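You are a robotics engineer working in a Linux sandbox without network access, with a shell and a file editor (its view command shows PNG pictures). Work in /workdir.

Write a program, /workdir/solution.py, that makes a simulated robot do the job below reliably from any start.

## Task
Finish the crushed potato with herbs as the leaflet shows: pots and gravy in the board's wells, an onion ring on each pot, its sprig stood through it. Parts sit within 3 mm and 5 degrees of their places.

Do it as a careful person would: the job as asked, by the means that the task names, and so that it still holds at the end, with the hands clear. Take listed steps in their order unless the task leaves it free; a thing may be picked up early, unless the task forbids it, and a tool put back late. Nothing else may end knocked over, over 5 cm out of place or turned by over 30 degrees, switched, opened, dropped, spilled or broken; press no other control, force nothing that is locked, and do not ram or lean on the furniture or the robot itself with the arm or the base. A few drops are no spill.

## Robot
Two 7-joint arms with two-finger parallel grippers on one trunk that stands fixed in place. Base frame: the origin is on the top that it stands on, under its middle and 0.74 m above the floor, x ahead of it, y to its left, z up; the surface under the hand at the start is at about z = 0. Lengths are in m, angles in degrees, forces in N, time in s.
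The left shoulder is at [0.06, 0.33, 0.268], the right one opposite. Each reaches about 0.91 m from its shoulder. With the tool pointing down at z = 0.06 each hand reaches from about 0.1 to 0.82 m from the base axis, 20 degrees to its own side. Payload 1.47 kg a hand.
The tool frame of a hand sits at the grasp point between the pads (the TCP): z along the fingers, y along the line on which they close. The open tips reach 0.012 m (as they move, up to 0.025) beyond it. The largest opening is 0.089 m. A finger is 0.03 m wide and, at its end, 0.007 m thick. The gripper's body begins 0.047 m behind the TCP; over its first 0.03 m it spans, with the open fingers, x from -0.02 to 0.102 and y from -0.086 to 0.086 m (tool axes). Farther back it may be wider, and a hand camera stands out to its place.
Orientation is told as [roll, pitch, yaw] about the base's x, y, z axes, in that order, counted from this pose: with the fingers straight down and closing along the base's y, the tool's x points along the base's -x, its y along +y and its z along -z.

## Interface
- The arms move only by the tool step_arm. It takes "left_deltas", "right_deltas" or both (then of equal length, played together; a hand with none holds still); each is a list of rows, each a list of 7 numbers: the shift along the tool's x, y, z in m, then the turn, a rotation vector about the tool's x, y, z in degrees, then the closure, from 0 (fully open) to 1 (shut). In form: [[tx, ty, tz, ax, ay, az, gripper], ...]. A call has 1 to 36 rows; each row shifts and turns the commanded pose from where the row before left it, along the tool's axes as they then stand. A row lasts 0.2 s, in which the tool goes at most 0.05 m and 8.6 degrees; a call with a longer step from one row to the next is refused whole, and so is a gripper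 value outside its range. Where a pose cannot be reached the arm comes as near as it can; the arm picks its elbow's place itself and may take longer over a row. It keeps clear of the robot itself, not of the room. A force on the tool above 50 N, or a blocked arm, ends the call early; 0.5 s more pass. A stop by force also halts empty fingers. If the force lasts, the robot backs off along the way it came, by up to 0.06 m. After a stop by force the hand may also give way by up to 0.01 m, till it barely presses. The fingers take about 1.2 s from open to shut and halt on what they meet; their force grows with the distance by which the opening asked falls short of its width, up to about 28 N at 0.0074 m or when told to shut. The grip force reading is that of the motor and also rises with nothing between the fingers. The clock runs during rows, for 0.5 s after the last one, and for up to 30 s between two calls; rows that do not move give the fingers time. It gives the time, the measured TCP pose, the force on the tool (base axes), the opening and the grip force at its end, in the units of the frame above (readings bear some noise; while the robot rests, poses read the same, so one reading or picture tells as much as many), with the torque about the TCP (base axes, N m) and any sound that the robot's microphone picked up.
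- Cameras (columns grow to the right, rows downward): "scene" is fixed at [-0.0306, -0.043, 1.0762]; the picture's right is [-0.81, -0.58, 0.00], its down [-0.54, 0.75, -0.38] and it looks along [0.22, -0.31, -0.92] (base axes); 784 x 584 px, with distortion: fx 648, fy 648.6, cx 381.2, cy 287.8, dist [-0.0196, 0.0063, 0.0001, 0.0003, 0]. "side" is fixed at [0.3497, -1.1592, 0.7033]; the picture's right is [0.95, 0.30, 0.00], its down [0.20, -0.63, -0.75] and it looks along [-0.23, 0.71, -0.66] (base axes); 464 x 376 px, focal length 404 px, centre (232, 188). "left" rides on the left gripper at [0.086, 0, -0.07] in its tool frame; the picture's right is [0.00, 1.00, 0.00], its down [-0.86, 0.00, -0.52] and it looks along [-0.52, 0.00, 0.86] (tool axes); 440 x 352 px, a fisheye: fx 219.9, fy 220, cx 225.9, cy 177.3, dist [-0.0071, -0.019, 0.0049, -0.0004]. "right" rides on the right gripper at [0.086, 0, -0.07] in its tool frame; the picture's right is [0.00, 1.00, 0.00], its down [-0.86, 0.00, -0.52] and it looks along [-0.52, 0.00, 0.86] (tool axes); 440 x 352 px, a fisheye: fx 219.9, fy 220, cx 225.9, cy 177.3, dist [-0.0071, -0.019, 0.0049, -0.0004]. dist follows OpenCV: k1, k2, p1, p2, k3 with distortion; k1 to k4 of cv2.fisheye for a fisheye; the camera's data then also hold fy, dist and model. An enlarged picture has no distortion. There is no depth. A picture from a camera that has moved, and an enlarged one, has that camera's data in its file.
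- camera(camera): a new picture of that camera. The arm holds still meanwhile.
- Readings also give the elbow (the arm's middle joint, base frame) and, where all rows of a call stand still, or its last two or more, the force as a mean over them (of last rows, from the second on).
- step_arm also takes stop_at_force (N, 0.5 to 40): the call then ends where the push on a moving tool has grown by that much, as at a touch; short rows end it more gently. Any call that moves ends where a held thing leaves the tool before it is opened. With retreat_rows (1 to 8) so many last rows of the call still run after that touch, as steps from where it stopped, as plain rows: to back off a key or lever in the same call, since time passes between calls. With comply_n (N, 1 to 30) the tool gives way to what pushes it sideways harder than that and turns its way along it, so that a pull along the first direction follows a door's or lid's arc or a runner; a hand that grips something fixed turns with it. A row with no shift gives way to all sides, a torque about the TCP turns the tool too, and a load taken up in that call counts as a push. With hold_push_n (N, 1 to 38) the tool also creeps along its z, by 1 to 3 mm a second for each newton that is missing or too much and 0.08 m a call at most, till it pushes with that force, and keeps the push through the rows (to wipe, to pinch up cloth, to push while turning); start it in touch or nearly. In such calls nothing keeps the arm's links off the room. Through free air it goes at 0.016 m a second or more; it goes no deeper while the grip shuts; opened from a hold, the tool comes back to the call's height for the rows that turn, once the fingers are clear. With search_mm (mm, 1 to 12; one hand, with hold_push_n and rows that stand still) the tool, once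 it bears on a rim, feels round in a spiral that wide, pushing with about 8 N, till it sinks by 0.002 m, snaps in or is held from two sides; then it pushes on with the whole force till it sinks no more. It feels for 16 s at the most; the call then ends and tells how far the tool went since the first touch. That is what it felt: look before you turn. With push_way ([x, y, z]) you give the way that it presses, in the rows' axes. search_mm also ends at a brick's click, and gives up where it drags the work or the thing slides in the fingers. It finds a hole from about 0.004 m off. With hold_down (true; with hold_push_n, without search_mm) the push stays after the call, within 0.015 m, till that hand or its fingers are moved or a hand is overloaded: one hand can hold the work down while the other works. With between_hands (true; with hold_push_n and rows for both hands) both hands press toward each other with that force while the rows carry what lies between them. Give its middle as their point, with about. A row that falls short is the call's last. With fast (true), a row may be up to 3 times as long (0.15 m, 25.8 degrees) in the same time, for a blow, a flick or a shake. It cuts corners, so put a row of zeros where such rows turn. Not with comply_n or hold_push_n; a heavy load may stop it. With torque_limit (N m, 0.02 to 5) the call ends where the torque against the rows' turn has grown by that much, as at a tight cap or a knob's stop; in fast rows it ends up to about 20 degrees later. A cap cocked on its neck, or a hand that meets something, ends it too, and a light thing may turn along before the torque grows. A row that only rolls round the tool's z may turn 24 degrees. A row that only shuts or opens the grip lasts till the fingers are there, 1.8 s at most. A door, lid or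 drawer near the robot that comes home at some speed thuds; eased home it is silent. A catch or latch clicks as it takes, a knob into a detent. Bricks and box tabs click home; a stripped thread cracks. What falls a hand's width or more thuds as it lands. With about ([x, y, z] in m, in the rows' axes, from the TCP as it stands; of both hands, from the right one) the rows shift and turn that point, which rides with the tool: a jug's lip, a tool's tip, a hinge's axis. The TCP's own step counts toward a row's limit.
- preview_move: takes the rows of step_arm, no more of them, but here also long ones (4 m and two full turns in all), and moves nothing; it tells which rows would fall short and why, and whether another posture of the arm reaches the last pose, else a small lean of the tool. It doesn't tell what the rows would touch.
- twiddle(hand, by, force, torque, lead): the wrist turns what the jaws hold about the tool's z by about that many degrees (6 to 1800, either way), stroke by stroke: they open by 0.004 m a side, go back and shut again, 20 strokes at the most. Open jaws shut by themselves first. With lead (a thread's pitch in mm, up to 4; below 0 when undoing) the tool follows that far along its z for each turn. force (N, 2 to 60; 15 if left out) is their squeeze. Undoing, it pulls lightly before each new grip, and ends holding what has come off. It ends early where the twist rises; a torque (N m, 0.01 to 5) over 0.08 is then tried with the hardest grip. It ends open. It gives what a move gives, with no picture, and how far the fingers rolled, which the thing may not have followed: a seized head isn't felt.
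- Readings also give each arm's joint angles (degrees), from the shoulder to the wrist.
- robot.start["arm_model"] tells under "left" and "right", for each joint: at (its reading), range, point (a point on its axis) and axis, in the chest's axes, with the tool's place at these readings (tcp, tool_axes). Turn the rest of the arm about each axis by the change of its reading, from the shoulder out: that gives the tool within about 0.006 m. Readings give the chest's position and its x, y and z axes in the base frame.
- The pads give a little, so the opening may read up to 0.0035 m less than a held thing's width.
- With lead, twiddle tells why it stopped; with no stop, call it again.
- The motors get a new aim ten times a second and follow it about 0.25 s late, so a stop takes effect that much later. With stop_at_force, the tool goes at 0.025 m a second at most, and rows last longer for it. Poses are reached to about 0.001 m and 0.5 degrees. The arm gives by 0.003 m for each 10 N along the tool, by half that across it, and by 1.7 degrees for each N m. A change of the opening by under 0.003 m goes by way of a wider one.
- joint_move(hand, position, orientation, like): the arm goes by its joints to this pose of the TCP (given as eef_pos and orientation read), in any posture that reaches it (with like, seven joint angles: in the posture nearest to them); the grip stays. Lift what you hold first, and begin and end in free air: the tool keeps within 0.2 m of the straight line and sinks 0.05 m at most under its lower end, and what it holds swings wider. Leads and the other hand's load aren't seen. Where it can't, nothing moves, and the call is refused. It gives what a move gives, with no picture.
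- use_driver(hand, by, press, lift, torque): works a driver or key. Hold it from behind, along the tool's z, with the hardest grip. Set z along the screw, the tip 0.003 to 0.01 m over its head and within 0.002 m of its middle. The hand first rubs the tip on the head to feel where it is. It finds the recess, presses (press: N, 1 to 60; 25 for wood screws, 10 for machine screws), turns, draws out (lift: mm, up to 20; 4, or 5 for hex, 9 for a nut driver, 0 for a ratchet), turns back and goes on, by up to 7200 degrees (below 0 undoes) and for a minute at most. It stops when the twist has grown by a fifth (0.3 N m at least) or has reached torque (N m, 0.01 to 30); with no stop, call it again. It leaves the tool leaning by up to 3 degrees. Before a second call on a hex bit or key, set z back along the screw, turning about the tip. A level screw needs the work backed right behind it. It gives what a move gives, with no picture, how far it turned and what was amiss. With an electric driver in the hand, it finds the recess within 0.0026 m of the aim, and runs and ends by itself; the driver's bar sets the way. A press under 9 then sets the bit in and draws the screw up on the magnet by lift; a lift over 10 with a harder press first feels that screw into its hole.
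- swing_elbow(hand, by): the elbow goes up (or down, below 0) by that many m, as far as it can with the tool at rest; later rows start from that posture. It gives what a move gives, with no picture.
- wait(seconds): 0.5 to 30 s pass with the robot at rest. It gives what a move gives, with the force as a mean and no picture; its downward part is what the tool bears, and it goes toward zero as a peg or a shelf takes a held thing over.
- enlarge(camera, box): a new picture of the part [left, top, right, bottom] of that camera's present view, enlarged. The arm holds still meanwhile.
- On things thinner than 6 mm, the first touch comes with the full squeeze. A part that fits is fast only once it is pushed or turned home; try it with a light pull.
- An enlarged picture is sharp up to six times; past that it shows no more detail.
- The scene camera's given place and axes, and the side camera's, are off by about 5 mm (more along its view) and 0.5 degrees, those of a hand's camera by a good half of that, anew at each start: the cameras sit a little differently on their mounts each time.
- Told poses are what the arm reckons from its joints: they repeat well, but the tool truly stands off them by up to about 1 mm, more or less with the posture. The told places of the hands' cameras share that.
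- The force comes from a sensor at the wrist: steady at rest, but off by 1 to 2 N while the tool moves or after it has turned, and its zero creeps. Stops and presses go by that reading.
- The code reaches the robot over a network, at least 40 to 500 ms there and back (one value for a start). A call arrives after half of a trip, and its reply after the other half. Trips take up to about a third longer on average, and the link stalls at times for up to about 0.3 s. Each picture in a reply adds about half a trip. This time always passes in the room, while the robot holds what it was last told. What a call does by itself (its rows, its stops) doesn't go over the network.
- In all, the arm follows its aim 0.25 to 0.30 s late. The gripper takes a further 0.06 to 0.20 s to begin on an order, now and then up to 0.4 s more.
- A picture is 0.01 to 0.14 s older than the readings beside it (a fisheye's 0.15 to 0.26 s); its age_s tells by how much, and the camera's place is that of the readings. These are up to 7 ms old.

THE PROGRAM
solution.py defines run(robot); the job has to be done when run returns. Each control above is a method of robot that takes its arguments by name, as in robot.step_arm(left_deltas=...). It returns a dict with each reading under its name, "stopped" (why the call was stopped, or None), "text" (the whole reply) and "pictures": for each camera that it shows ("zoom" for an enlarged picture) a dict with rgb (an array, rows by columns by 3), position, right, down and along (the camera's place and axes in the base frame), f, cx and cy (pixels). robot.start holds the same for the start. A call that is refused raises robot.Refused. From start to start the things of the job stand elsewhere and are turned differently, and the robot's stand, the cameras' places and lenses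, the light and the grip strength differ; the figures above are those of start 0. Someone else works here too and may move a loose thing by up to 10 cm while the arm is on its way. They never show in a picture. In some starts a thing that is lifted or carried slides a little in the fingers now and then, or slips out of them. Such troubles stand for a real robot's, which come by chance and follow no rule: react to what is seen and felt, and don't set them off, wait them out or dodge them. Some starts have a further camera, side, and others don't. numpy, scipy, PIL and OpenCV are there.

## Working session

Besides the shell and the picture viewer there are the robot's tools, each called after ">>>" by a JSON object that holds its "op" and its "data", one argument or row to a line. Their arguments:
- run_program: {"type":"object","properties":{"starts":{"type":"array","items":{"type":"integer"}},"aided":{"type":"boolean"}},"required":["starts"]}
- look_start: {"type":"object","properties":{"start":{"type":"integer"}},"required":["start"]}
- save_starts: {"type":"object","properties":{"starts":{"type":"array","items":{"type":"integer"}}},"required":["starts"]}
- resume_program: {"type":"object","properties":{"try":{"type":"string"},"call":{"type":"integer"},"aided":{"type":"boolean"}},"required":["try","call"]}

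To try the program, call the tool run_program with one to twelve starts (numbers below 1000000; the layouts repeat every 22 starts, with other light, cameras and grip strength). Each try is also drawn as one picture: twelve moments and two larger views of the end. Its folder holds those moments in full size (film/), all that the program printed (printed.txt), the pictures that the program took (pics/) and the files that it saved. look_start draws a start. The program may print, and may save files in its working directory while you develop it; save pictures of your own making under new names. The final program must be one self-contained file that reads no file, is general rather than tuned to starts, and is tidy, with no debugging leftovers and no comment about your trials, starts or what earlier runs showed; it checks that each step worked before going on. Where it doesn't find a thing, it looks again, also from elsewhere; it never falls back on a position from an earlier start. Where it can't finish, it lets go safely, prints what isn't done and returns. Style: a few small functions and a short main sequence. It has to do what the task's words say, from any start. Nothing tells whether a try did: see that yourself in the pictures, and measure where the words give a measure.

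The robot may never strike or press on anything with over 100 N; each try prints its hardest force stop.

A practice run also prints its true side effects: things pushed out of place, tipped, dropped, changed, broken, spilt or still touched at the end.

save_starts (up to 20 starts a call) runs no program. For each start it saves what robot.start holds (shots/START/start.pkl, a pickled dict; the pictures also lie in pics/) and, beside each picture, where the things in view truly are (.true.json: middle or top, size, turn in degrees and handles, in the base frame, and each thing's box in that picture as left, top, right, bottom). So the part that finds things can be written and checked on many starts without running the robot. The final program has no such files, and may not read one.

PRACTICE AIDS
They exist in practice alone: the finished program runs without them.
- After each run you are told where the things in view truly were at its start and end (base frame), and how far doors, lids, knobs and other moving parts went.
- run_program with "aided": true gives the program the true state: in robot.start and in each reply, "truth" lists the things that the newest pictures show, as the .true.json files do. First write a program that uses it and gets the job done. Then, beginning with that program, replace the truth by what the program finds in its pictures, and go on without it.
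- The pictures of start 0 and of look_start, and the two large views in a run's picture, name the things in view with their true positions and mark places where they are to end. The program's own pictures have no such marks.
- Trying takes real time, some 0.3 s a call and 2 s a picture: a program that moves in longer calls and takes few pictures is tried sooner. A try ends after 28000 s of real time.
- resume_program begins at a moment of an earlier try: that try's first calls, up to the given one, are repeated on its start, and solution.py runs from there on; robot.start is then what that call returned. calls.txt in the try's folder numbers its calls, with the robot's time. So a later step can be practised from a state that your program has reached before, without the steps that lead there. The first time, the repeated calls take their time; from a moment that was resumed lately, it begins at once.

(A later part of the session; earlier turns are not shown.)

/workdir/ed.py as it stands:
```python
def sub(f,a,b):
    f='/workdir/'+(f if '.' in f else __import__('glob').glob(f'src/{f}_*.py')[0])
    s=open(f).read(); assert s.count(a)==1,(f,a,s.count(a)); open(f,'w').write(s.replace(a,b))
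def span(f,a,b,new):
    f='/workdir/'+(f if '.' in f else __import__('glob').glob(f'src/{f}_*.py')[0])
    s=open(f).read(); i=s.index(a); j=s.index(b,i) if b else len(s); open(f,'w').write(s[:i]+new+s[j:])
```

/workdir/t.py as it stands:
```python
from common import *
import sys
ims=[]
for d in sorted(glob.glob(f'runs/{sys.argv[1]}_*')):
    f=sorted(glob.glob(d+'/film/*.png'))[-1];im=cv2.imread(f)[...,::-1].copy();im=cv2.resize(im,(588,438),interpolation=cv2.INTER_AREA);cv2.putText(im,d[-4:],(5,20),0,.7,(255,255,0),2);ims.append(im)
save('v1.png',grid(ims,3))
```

View /workdir/v1.png

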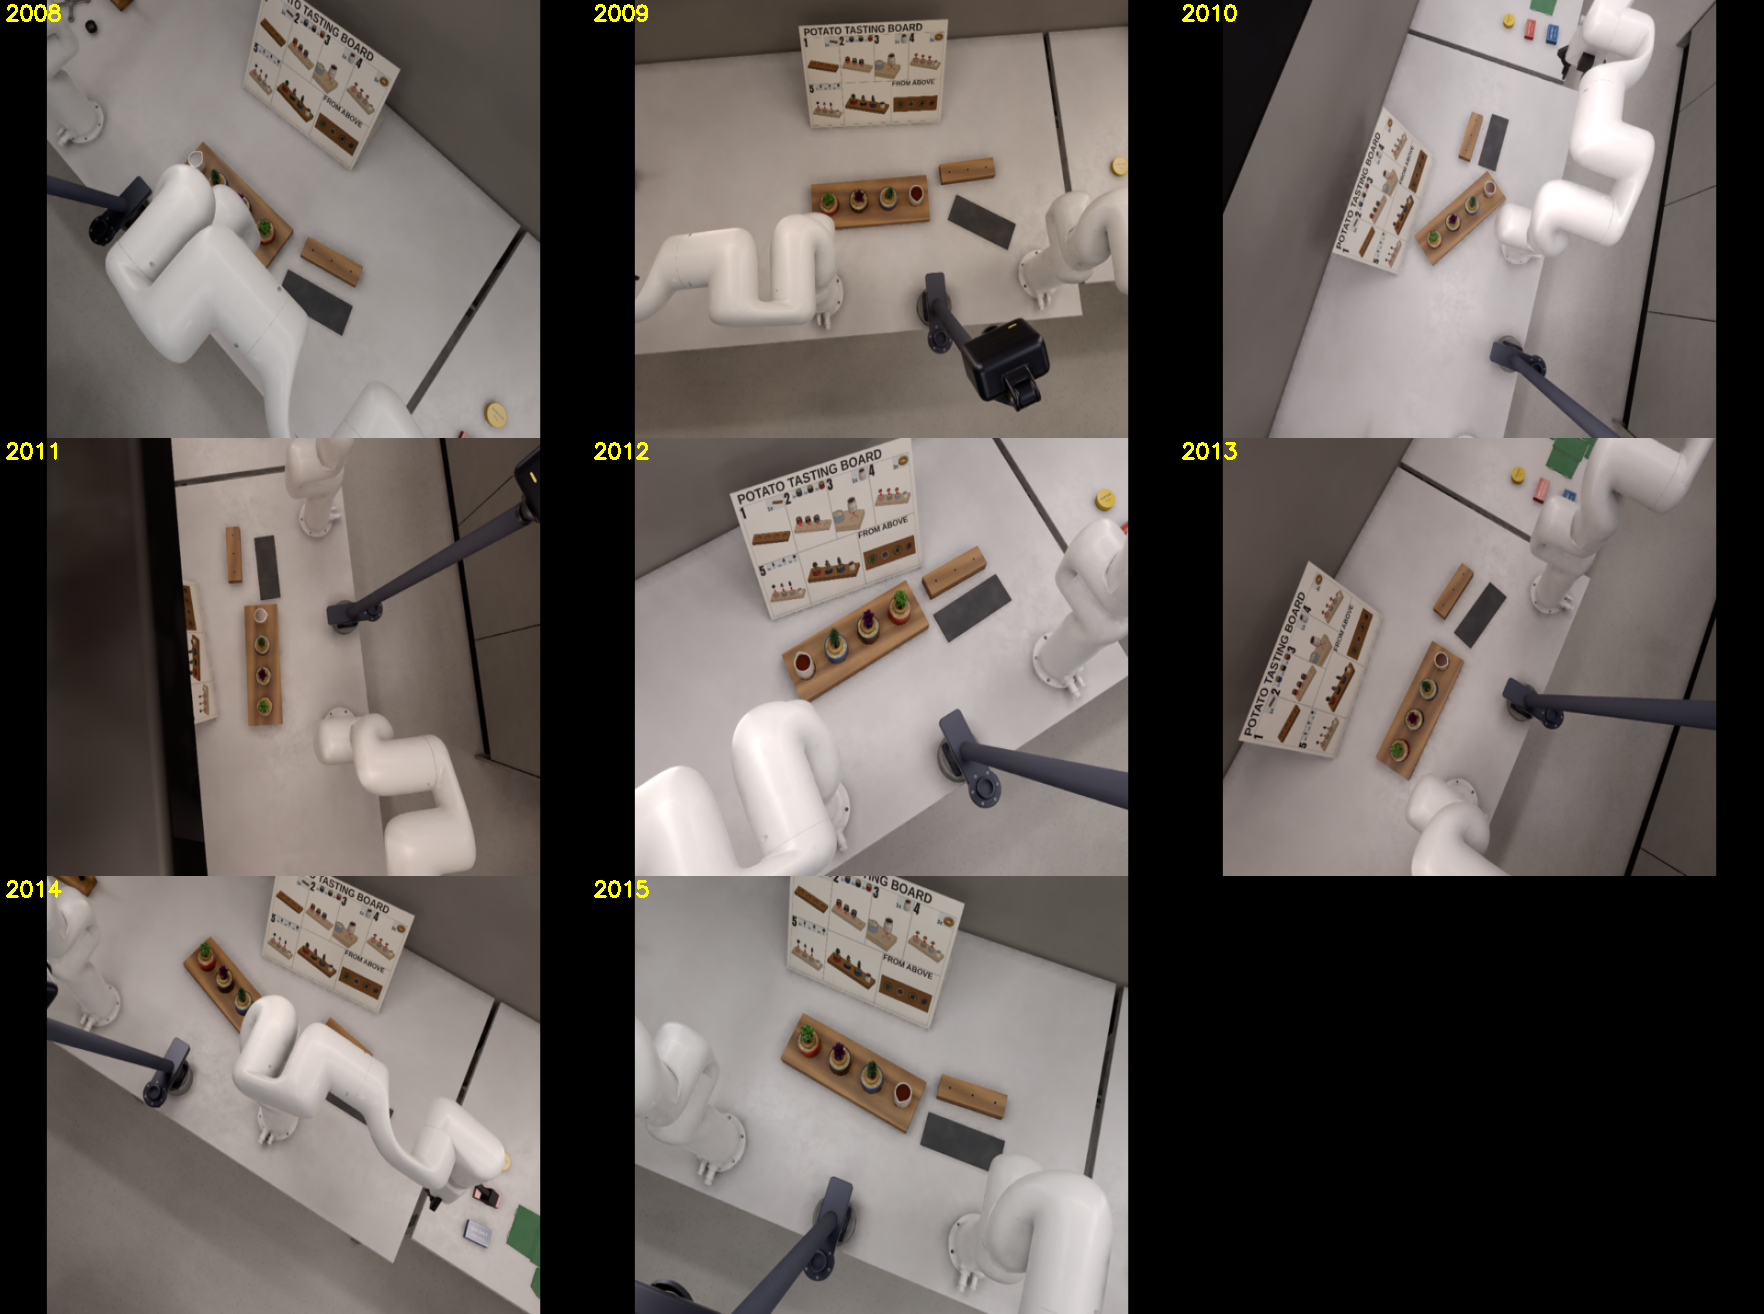

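```bash
cd /workdir && cmp solution.py final_v2.py && echo same
```

```text
same
```

>>> {"op": "run_program", "data": {
  "starts": [2016,2017,2018,2019,2020,2021]
}}

```text
start 2016: the program ran to its end; ended at 962 s after 481 calls; force stops 0; side effects: none; picture: runs/052_start2016/film.png
truly, at the start (base frame, m): tasting board middle [0.272, -0.229, 0.015], turned -92.0 degrees; red potato pot middle [0.421, -0.166, 0.023], turned -145.0 degrees; onion ring middle [0.407, -0.343, 0.006], turned -169.0 degrees; parsley sprig middle [0.098, -0.5, 0.017], turned 71.0 degrees; black potato pot middle [0.448, 0.052, 0.023], turned -3.0 degrees; onion ring middle [0.156, -0.21, 0.006], turned -11.0 degrees; purple basil sprig middle [0.123, -0.595, 0.016], turned -25.0 degrees; blue potato pot middle [0.136, -0.057, 0.023], turned -158.0 degrees; onion ring middle [0.252, -0.508, 0.012], turned -120.0 degrees; rosemary sprig middle [0.435, -0.49, 0.058], turned -90.0 degrees; gravy pourer middle [0.231, 0.062, 0.03], turned 100.0 degrees; leaflet middle [0.602, -0.25, 0.133], turned -97.0 degrees; garnish slate middle [0.252, -0.547, 0.003], turned -90.0 degrees
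truly, at the end (base frame, m): tasting board middle [0.272, -0.229, 0.015], turned -92.0 degrees; red potato pot middle [0.276, -0.104, 0.041], turned -146.0 degrees; onion ring middle [0.272, -0.194, 0.069], turned 180.0 degrees; parsley sprig middle [0.277, -0.105, 0.079], turned -33.0 degrees; black potato pot middle [0.272, -0.193, 0.041], turned -40.0 degrees; onion ring middle [0.272, -0.284, 0.069], turned -107.0 degrees; purple basil sprig middle [0.274, -0.194, 0.081], turned 180.0 degrees; blue potato pot middle [0.271, -0.283, 0.041], turned -160.0 degrees; onion ring middle [0.277, -0.104, 0.069], turned -51.0 degrees; rosemary sprig middle [0.272, -0.285, 0.09], turned 14.0 degrees; gravy pourer middle [0.268, -0.369, 0.048], turned -92.0 degrees; skewer middle [0.404, 0.713, 0.081], turned -90.0 degrees; sea salt box middle [0.127, -1.035, 0.009], turned -84.0 degrees; skewer middle [0.404, 0.673, 0.081], turned -90.0 degrees; garnish slate middle [0.252, -0.547, 0.003], turned -90.0 degrees; skewer middle [0.404, 0.633, 0.081], turned -90.0 degrees
Setback: the fingers did not get the blue pot
All parts sit in their places.

start 2017: the program ran to its end; ended at 1280 s after 498 calls; force stops 0; side effects: none; picture: runs/052_start2017/film.png
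truly, at the start (base frame, m): tasting board middle [0.281, 0.01, 0.015], turned -91.0 degrees; red potato pot middle [0.46, 0.441, 0.023], turned 19.0 degrees; onion ring middle [0.438, -0.279, 0.006], turned 63.0 degrees; parsley sprig middle [0.146, -0.147, 0.017], turned -100.0 degrees; black potato pot middle [0.534, 0.265, 0.023], turned 108.0 degrees; onion ring middle [0.062, -0.166, 0.006], turned -42.0 degrees; purple basil sprig middle [0.288, -0.374, 0.022], turned -35.0 degrees; blue potato pot middle [0.223, 0.277, 0.023], turned 148.0 degrees; onion ring middle [0.389, -0.176, 0.006], turned -10.0 degrees; rosemary sprig middle [0.358, -0.243, 0.058], turned -90.0 degrees; gravy pourer middle [0.42, 0.201, 0.03], turned 68.0 degrees; herb stand middle [0.357, -0.3, 0.014], turned -90.0 degrees; garnish slate middle [0.252, -0.297, 0.003], turned -90.0 degrees; leaflet middle [0.598, -0.009, 0.133], turned -99.0 degrees
truly, at the end (base frame, m): tasting board middle [0.281, 0.01, 0.015], turned -91.0 degrees; red potato pot middle [0.284, 0.135, 0.041], turned -22.0 degrees; onion ring middle [0.281, 0.045, 0.069], turned 123.0 degrees; parsley sprig middle [0.284, 0.134, 0.079], turned -90.0 degrees; black potato pot middle [0.281, 0.045, 0.041], turned -28.0 degrees; onion ring middle [0.28, -0.044, 0.069], turned -66.0 degrees; purple basil sprig middle [0.283, 0.045, 0.081], turned -162.0 degrees; blue potato pot middle [0.28, -0.044, 0.041], turned 110.0 degrees; onion ring middle [0.285, 0.134, 0.069], turned 12.0 degrees; rosemary sprig middle [0.282, -0.045, 0.09], turned -57.0 degrees; gravy pourer middle [0.281, -0.13, 0.048], turned -87.0 degrees; sea salt box middle [0.127, -0.785, 0.009], turned -84.0 degrees; gravy stock box middle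 [0.227, -0.775, 0.009], turned -84.0 degrees; post sleeve middle [0.402, 0.798, 0.101], turned -90.0 degrees; herb rub tin middle [0.327, -0.78, 0.009], turned -90.0 degrees; skewer middle [0.404, 0.883, 0.081], turned -90.0 degrees
Setback: the gravy has slipped
All parts sit in their places.

start 2018: the program ran to its end; ended at 1007 s after 472 calls; force stops 0; side effects: none; picture: runs/052_start2018/film.png
truly, at the start (base frame, m): tasting board middle [0.309, -0.139, 0.015], turned -93.0 degrees; red potato pot middle [0.317, 0.16, 0.023], turned -97.0 degrees; onion ring middle [0.187, -0.43, 0.012], turned 21.0 degrees; parsley sprig middle [0.153, -0.607, 0.017], turned 95.0 degrees; black potato pot middle [0.406, 0.1, 0.023], turned -133.0 degrees; onion ring middle [0.421, -0.228, 0.006], turned 81.0 degrees; purple basil sprig middle [0.536, -0.474, 0.016], turned -9.0 degrees; blue potato pot middle [0.109, -0.003, 0.023], turned -106.0 degrees; onion ring middle [0.157, -0.491, 0.011], turned -113.0 degrees; rosemary sprig middle [0.33, -0.389, 0.058], turned -77.0 degrees; gravy pourer middle [0.462, 0.261, 0.03], turned 29.0 degrees; leaflet middle [0.599, -0.088, 0.133], turned -82.0 degrees; sea salt box middle [0.127, -0.935, 0.009], turned -84.0 degrees; gravy stock box middle [0.227, -0.925, 0.009], turned -84.0 degrees
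truly, at the end (base frame, m): tasting board middle [0.309, -0.139, 0.015], turned -93.0 degrees; red potato pot middle [0.315, -0.014, 0.041], turned -101.0 degrees; onion ring middle [0.31, -0.102, 0.069], turned 82.0 degrees; parsley sprig middle [0.317, -0.016, 0.079], turned -30.0 degrees; black potato pot middle [0.31, -0.103, 0.041], turned -145.0 degrees; onion ring middle [0.314, -0.015, 0.069], turned 128.0 degrees; purple basil sprig middle [0.312, -0.105, 0.081], turned -45.0 degrees; blue potato pot middle [0.305, -0.193, 0.041], turned -151.0 degrees; onion ring middle [0.306, -0.193, 0.069], turned -19.0 degrees; rosemary sprig middle [0.306, -0.195, 0.09], turned -39.0 degrees; gravy pourer middle [0.302, -0.278, 0.048], turned -93.0 degrees; sea salt box middle [0.127, -0.935, 0.009], turned -84.0 degrees; steel cross middle [0.274, 0.775, 0.009], turned -82.0 degrees; gravy stock box middle [0.227, -0.925, 0.009], turned -84.0 degrees; skewer middle [0.404, 0.773, 0.081], turned -90.0 degrees; skewer middle [0.404, 0.733, 0.081], turned -90.0 degrees
Setback: the fingers did not get the third ring
All parts sit in their places.

start 2019: the program ran to its end; ended at 884 s after 448 calls; force stops 0; side effects: none; picture: runs/052_start2019/film.png
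truly, at the start (base frame, m): tasting board middle [0.215, 0.038, 0.015], turned -88.0 degrees; red potato pot middle [0.42, 0.361, 0.023], turned 16.0 degrees; onion ring middle [0.408, -0.336, 0.006], turned 130.0 degrees; parsley sprig middle [0.274, -0.479, 0.017], turned 13.0 degrees; black potato pot middle [0.359, 0.018, 0.023], turned 68.0 degrees; onion ring middle [0.207, -0.458, 0.006], turned -76.0 degrees; purple basil sprig middle [0.208, -0.216, 0.022], turned -140.0 degrees; blue potato pot middle [0.362, 0.208, 0.023], turned -152.0 degrees; onion ring middle [0.069, -0.195, 0.006], turned -12.0 degrees; rosemary sprig middle [0.307, -0.215, 0.058], turned -94.0 degrees; gravy pourer middle [0.17, 0.311, 0.03], turned 113.0 degrees; leaflet middle [0.533, -0.027, 0.133], turned -94.0 degrees; herb stand middle [0.302, -0.272, 0.014], turned -94.0 degrees; garnish slate middle [0.204, -0.281, 0.003], turned -86.0 degrees
truly, at the end (base frame, m): tasting board middle [0.215, 0.038, 0.015], turned -88.0 degrees; red potato pot middle [0.211, 0.163, 0.041], turned -21.0 degrees; onion ring middle [0.211, 0.162, 0.069], turned -168.0 degrees; parsley sprig middle [0.212, 0.165, 0.079], turned -89.0 degrees; black potato pot middle [0.213, 0.074, 0.041], turned 67.0 degrees; onion ring middle [0.213, 0.073, 0.069], turned 23.0 degrees; purple basil sprig middle [0.213, 0.072, 0.081], turned -115.0 degrees; blue potato pot middle [0.216, -0.017, 0.041], turned 160.0 degrees; onion ring middle [0.217, -0.017, 0.069], turned -49.0 degrees; rosemary sprig middle [0.218, -0.018, 0.09], turned -71.0 degrees; gravy pourer middle [0.219, -0.102, 0.048], turned -89.0 degrees; sea salt box middle [0.077, -0.785, 0.009], turned -84.0 degrees; gravy stock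 box middle [0.177, -0.775, 0.009], turned -84.0 degrees; post sleeve middle [0.352, 0.798, 0.101], turned -90.0 degrees; herb rub tin middle [0.277, -0.78, 0.009], turned -90.0 degrees; skewer middle [0.354, 0.843, 0.081], turned -90.0 degrees
All parts sit in their places.

start 2020: the program ran to its end; ended at 1218 s after 608 calls; force stops 0; side effects: none; picture: runs/052_start2020/film.png
truly, at the start (base frame, m): tasting board middle [0.207, 0.059, 0.015], turned 94.0 degrees; red potato pot middle [0.496, 0.378, 0.023], turned -157.0 degrees; onion ring middle [0.287, -0.201, 0.011], turned -74.0 degrees; parsley sprig middle [0.245, -0.435, 0.017], turned 95.0 degrees; black potato pot middle [0.371, 0.246, 0.023], turned -91.0 degrees; onion ring middle [0.363, -0.101, 0.006], turned 17.0 degrees; purple basil sprig middle [0.517, -0.375, 0.016], turned 64.0 degrees; blue potato pot middle [0.385, 0.118, 0.023], turned 112.0 degrees; onion ring middle [0.058, -0.149, 0.006], turned -44.0 degrees; rosemary sprig middle [0.358, -0.193, 0.058], turned -90.0 degrees; gravy pourer middle [0.314, 0.384, 0.03], turned 27.0 degrees; leaflet middle [0.584, 0.089, 0.133], turned -87.0 degrees; herb stand middle [0.357, -0.25, 0.014], turned -90.0 degrees; garnish slate middle [0.244, -0.241, 0.003], turned -91.0 degrees
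truly, at the end (base frame, m): tasting board middle [0.206, 0.059, 0.015], turned 94.0 degrees; red potato pot middle [0.216, -0.064, 0.041], turned 76.0 degrees; onion ring middle [0.21, 0.022, 0.069], turned -94.0 degrees; parsley sprig middle [0.217, -0.065, 0.079], turned 158.0 degrees; black potato pot middle [0.209, 0.024, 0.041], turned -134.0 degrees; onion ring middle [0.215, -0.065, 0.069], turned 10.0 degrees; purple basil sprig middle [0.209, 0.026, 0.081], turned -88.0 degrees; blue potato pot middle [0.202, 0.114, 0.041], turned 143.0 degrees; onion ring middle [0.202, 0.113, 0.069], turned -106.0 degrees; rosemary sprig middle [0.204, 0.112, 0.09], turned -35.0 degrees; gravy pourer middle [0.196, 0.199, 0.048], turned 95.0 degrees; sea salt box middle [0.127, -0.735, 0.009], turned -84.0 degrees; gravy stock box middle [0.227, -0.725, 0.009], turned -84.0 degrees; herb rub tin middle [0.327, -0.73, 0.009], turned -90.0 degrees; post sleeve middle [0.402, 0.848, 0.101], turned -90.0 degrees; skewer middle [0.404, 0.893, 0.081], turned -90.0 degrees
All parts sit in their places.

start 2021: the program ran to its end; ended at 1037 s after 504 calls; force stops 0; side effects: none; picture: runs/052_start2021/film.png
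truly, at the start (base frame, m): tasting board middle [0.277, -0.009, 0.015], turned -90.0 degrees; red potato pot middle [0.343, 0.412, 0.023], turned 4.0 degrees; onion ring middle [0.121, -0.005, 0.006], turned 14.0 degrees; parsley sprig middle [0.184, -0.478, 0.017], turned -117.0 degrees; black potato pot middle [0.16, 0.173, 0.023], turned 5.0 degrees; onion ring middle [0.401, -0.107, 0.006], turned -141.0 degrees; purple basil sprig middle [0.473, -0.373, 0.016], turned -10.0 degrees; blue potato pot middle [0.496, 0.366, 0.023], turned -120.0 degrees; onion ring middle [0.405, -0.175, 0.006], turned -137.0 degrees; rosemary sprig middle [0.341, -0.341, 0.058], turned -77.0 degrees; gravy pourer middle [0.416, 0.158, 0.03], turned 169.0 degrees; leaflet middle [0.612, -0.021, 0.133], turned -88.0 degrees; herb stand middle [0.352, -0.397, 0.014], turned -77.0 degrees; garnish slate middle [0.252, -0.347, 0.003], turned -90.0 degrees
truly, at the end (base frame, m): tasting board middle [0.277, -0.009, 0.015], turned -90.0 degrees; red potato pot middle [0.278, 0.116, 0.041], turned -63.0 degrees; onion ring middle [0.275, 0.026, 0.069], turned 34.0 degrees; parsley sprig middle [0.278, 0.114, 0.079], turned -90.0 degrees; black potato pot middle [0.276, 0.027, 0.041], turned 6.0 degrees; onion ring middle [0.276, -0.063, 0.069], turned -143.0 degrees; purple basil sprig middle [0.274, 0.026, 0.081], turned 137.0 degrees; blue potato pot middle [0.276, -0.063, 0.041], turned -168.0 degrees; onion ring middle [0.277, 0.116, 0.069], turned -134.0 degrees; rosemary sprig middle [0.278, -0.064, 0.09], turned -21.0 degrees; gravy pourer middle [0.277, -0.149, 0.048], turned -92.0 degrees; sea salt box middle [0.127, -0.835, 0.009], turned -84.0 degrees; gravy stock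 box middle [0.227, -0.825, 0.009], turned -84.0 degrees; steel cross middle [0.274, 0.875, 0.009], turned -82.0 degrees; post sleeve middle [0.402, 0.748, 0.101], turned -90.0 degrees; herb rub tin middle [0.327, -0.83, 0.009], turned -90.0 degrees
All parts sit in their places.
```

```bash
cd /workdir && python - <<'E'
from ed import *
span('ends.py','E={','for k,s',"""E={
2016:'272 -229 -92  276 -104 277 -104 277 -105  272 -193 272 -194 274 -194  271 -283 272 -284 272 -285  268 -369 -92',
2017:'281 10 -91  284 135 285 134 284 134  281 45 281 45 283 45  280 -44 280 -44 282 -45  281 -130 -87',
2018:'309 -139 -93  315 -14 314 -15 317 -16  310 -103 310 -102 312 -105  305 -193 306 -193 306 -195  302 -278 -93',
2019:'215 38 -88  211 163 211 162 212 165  213 74 213 73 213 72  216 -17 217 -17 218 -18  219 -102 -89',
2020:'206 59 94  216 -64 215 -65 217 -65  209 24 210 22 209 26  202 114 202 113 204 112  196 199 95',
2021:'277 -9 -90  278 116 277 116 278 114  276 27 275 26 274 26  276 -63 276 -63 278 -64  277 -149 -92',
}
""")
E
python ends.py; python t.py 052; cmp solution.py runs/052_start2021/solution.py && cmp solution.py runs/051_start2008/solution.py && echo same; python -m pyflakes solution.py; grep -n '#' solution.py | cut -c1-170 | sed 's/.*#/#/' | grep -v -- '-----'
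```

```text
2016 pots [0.4 1.6 1.3] rings [1.  1.  1.4] sprigs [1.4 2.2 2.2] (from well [1.1 0.8 2.2] ) gravy 0.9 mm 0 deg
2017 pots [0.8 0.6 1. ] rings [1.4 0.  0. ] sprigs [1.  2.  2.2] (from well [1.3 1.4 2. ] ) gravy 2.4 mm 4 deg
2018 pots [0.6 1.3 1.5] rings [1.4 1.  1. ] sprigs [2.8 2.8 2.2] (from well [2.3 1.5 1.1] ) gravy 0.9 mm 0 deg
2019 pots [0.4 1.3 0.9] rings [1. 1. 1.] sprigs [2.2 2.  2.2] (from well [2.5 1.3 1.5] ) gravy 0.9 mm -1 deg
2020 pots [2.1 0.6 0.2] rings [1.4 2.2 1. ] sprigs [1.4 2.  2.8] (from well [2.4 2.  2.6] ) gravy 0.4 mm 1 deg
2021 pots [1.  1.4 1.4] rings [1.  1.4 0. ] sprigs [2.  2.2 2.2] (from well [2.2 3.  1. ] ) gravy 0.0 mm -2 deg
same
# how far ahead the arms may go: the top ends at a wall
# balls that fill it
# its outline, see edge()
# between the pads
# height at which it is held
# how far the fingers may reach under that point
# how deep it stands in a hole
# its turn about z matters
# how far it is carried in one go
# how far its outline strays from the model
# and by what share its size does
# depth of the hole in the potato, and the room round a stem in it
# the lean at which a sprig is left resting in it
# Each part's step in the leaflet, its kind, what it goes on, and its place there.
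# its known shift in pixels, and the doubt left in metres
# shares of its outline that must show for a thing to count as seen, and as seen beyond doubt
# a hollow seen from beneath
# the move that it is on, and the balls of what it holds
# closes the gaps between a hand's balls to sight
# laid flat; taken upright, with the fingers jutting out beneath
# the doubt about a thing that stands flat
# how far a ring's batter may stand out
# nothing here props a part up so slightly: it stands flat
# it tips about the middle of its hole, so the stem's offset above the ring tells its lean
# from nearby the stem counts more
# a ring's lumps blur its middle
# scores at which a thing counts as found on the first look and on the second
# Bounds on brightness, red against green and green against blue, as logarithms relative to the bare top.
# on the top or on wood
# dull or glaring
# how it may stand or lie: (what may bear it, height of the patch, tilt)
# the leaflet's picture of the board from above
# What shows in the colour of a thing sought later.
# the colour of wood, but in narrow ridges
# lit china
python3.13: No module named pyflakes
```

View /workdir/v1.png

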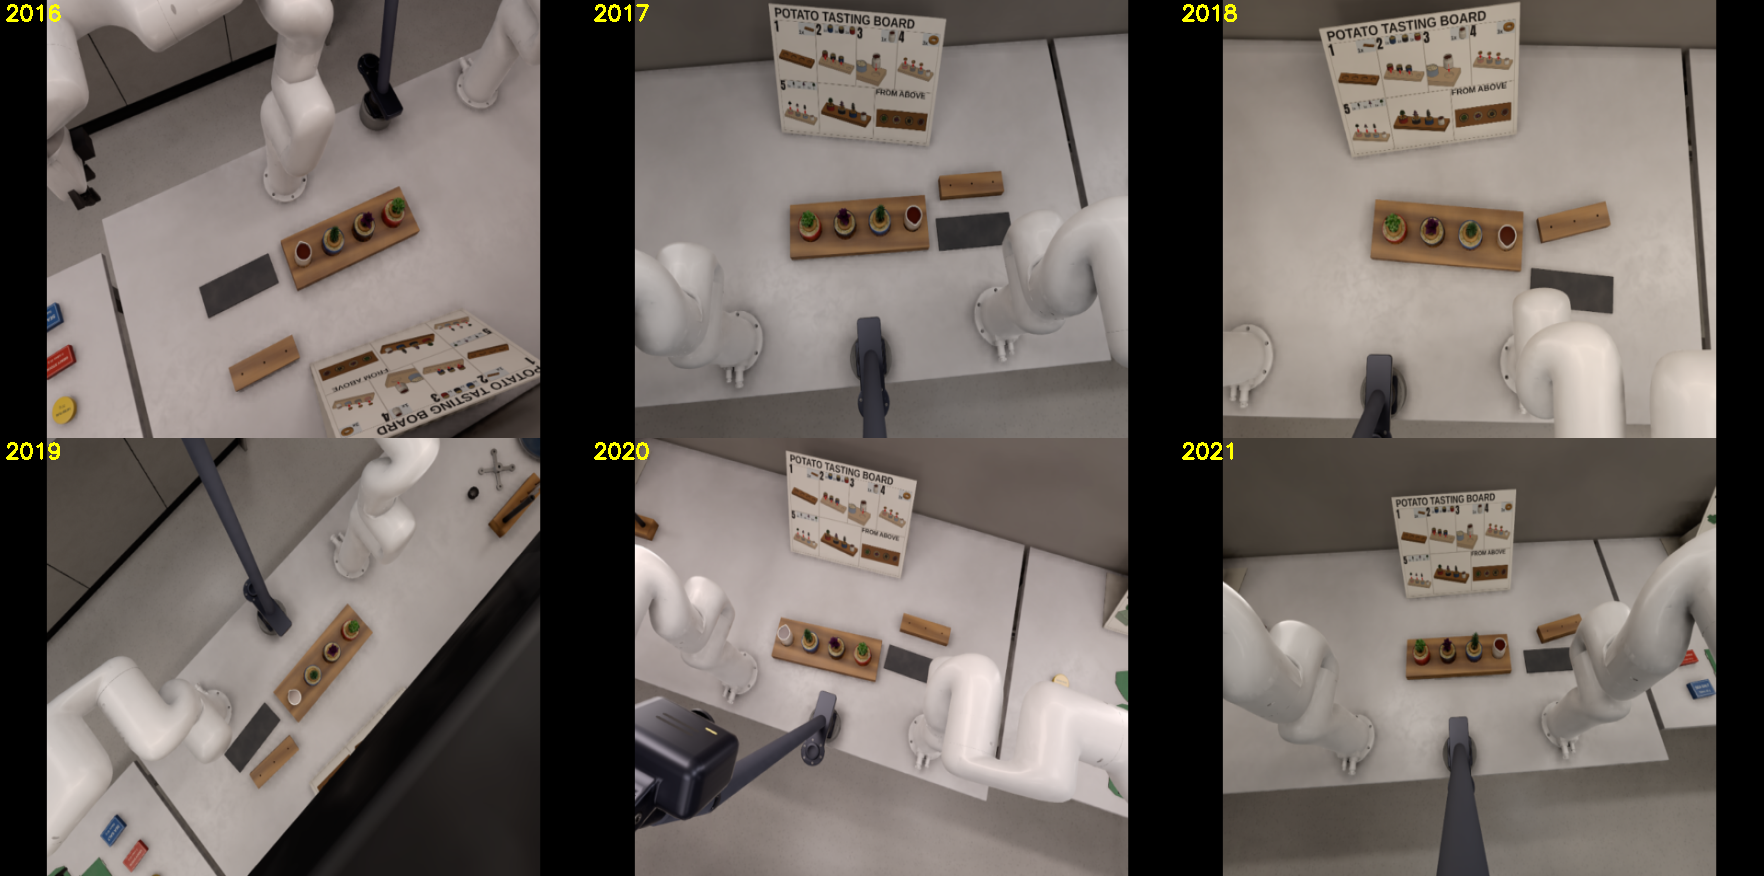

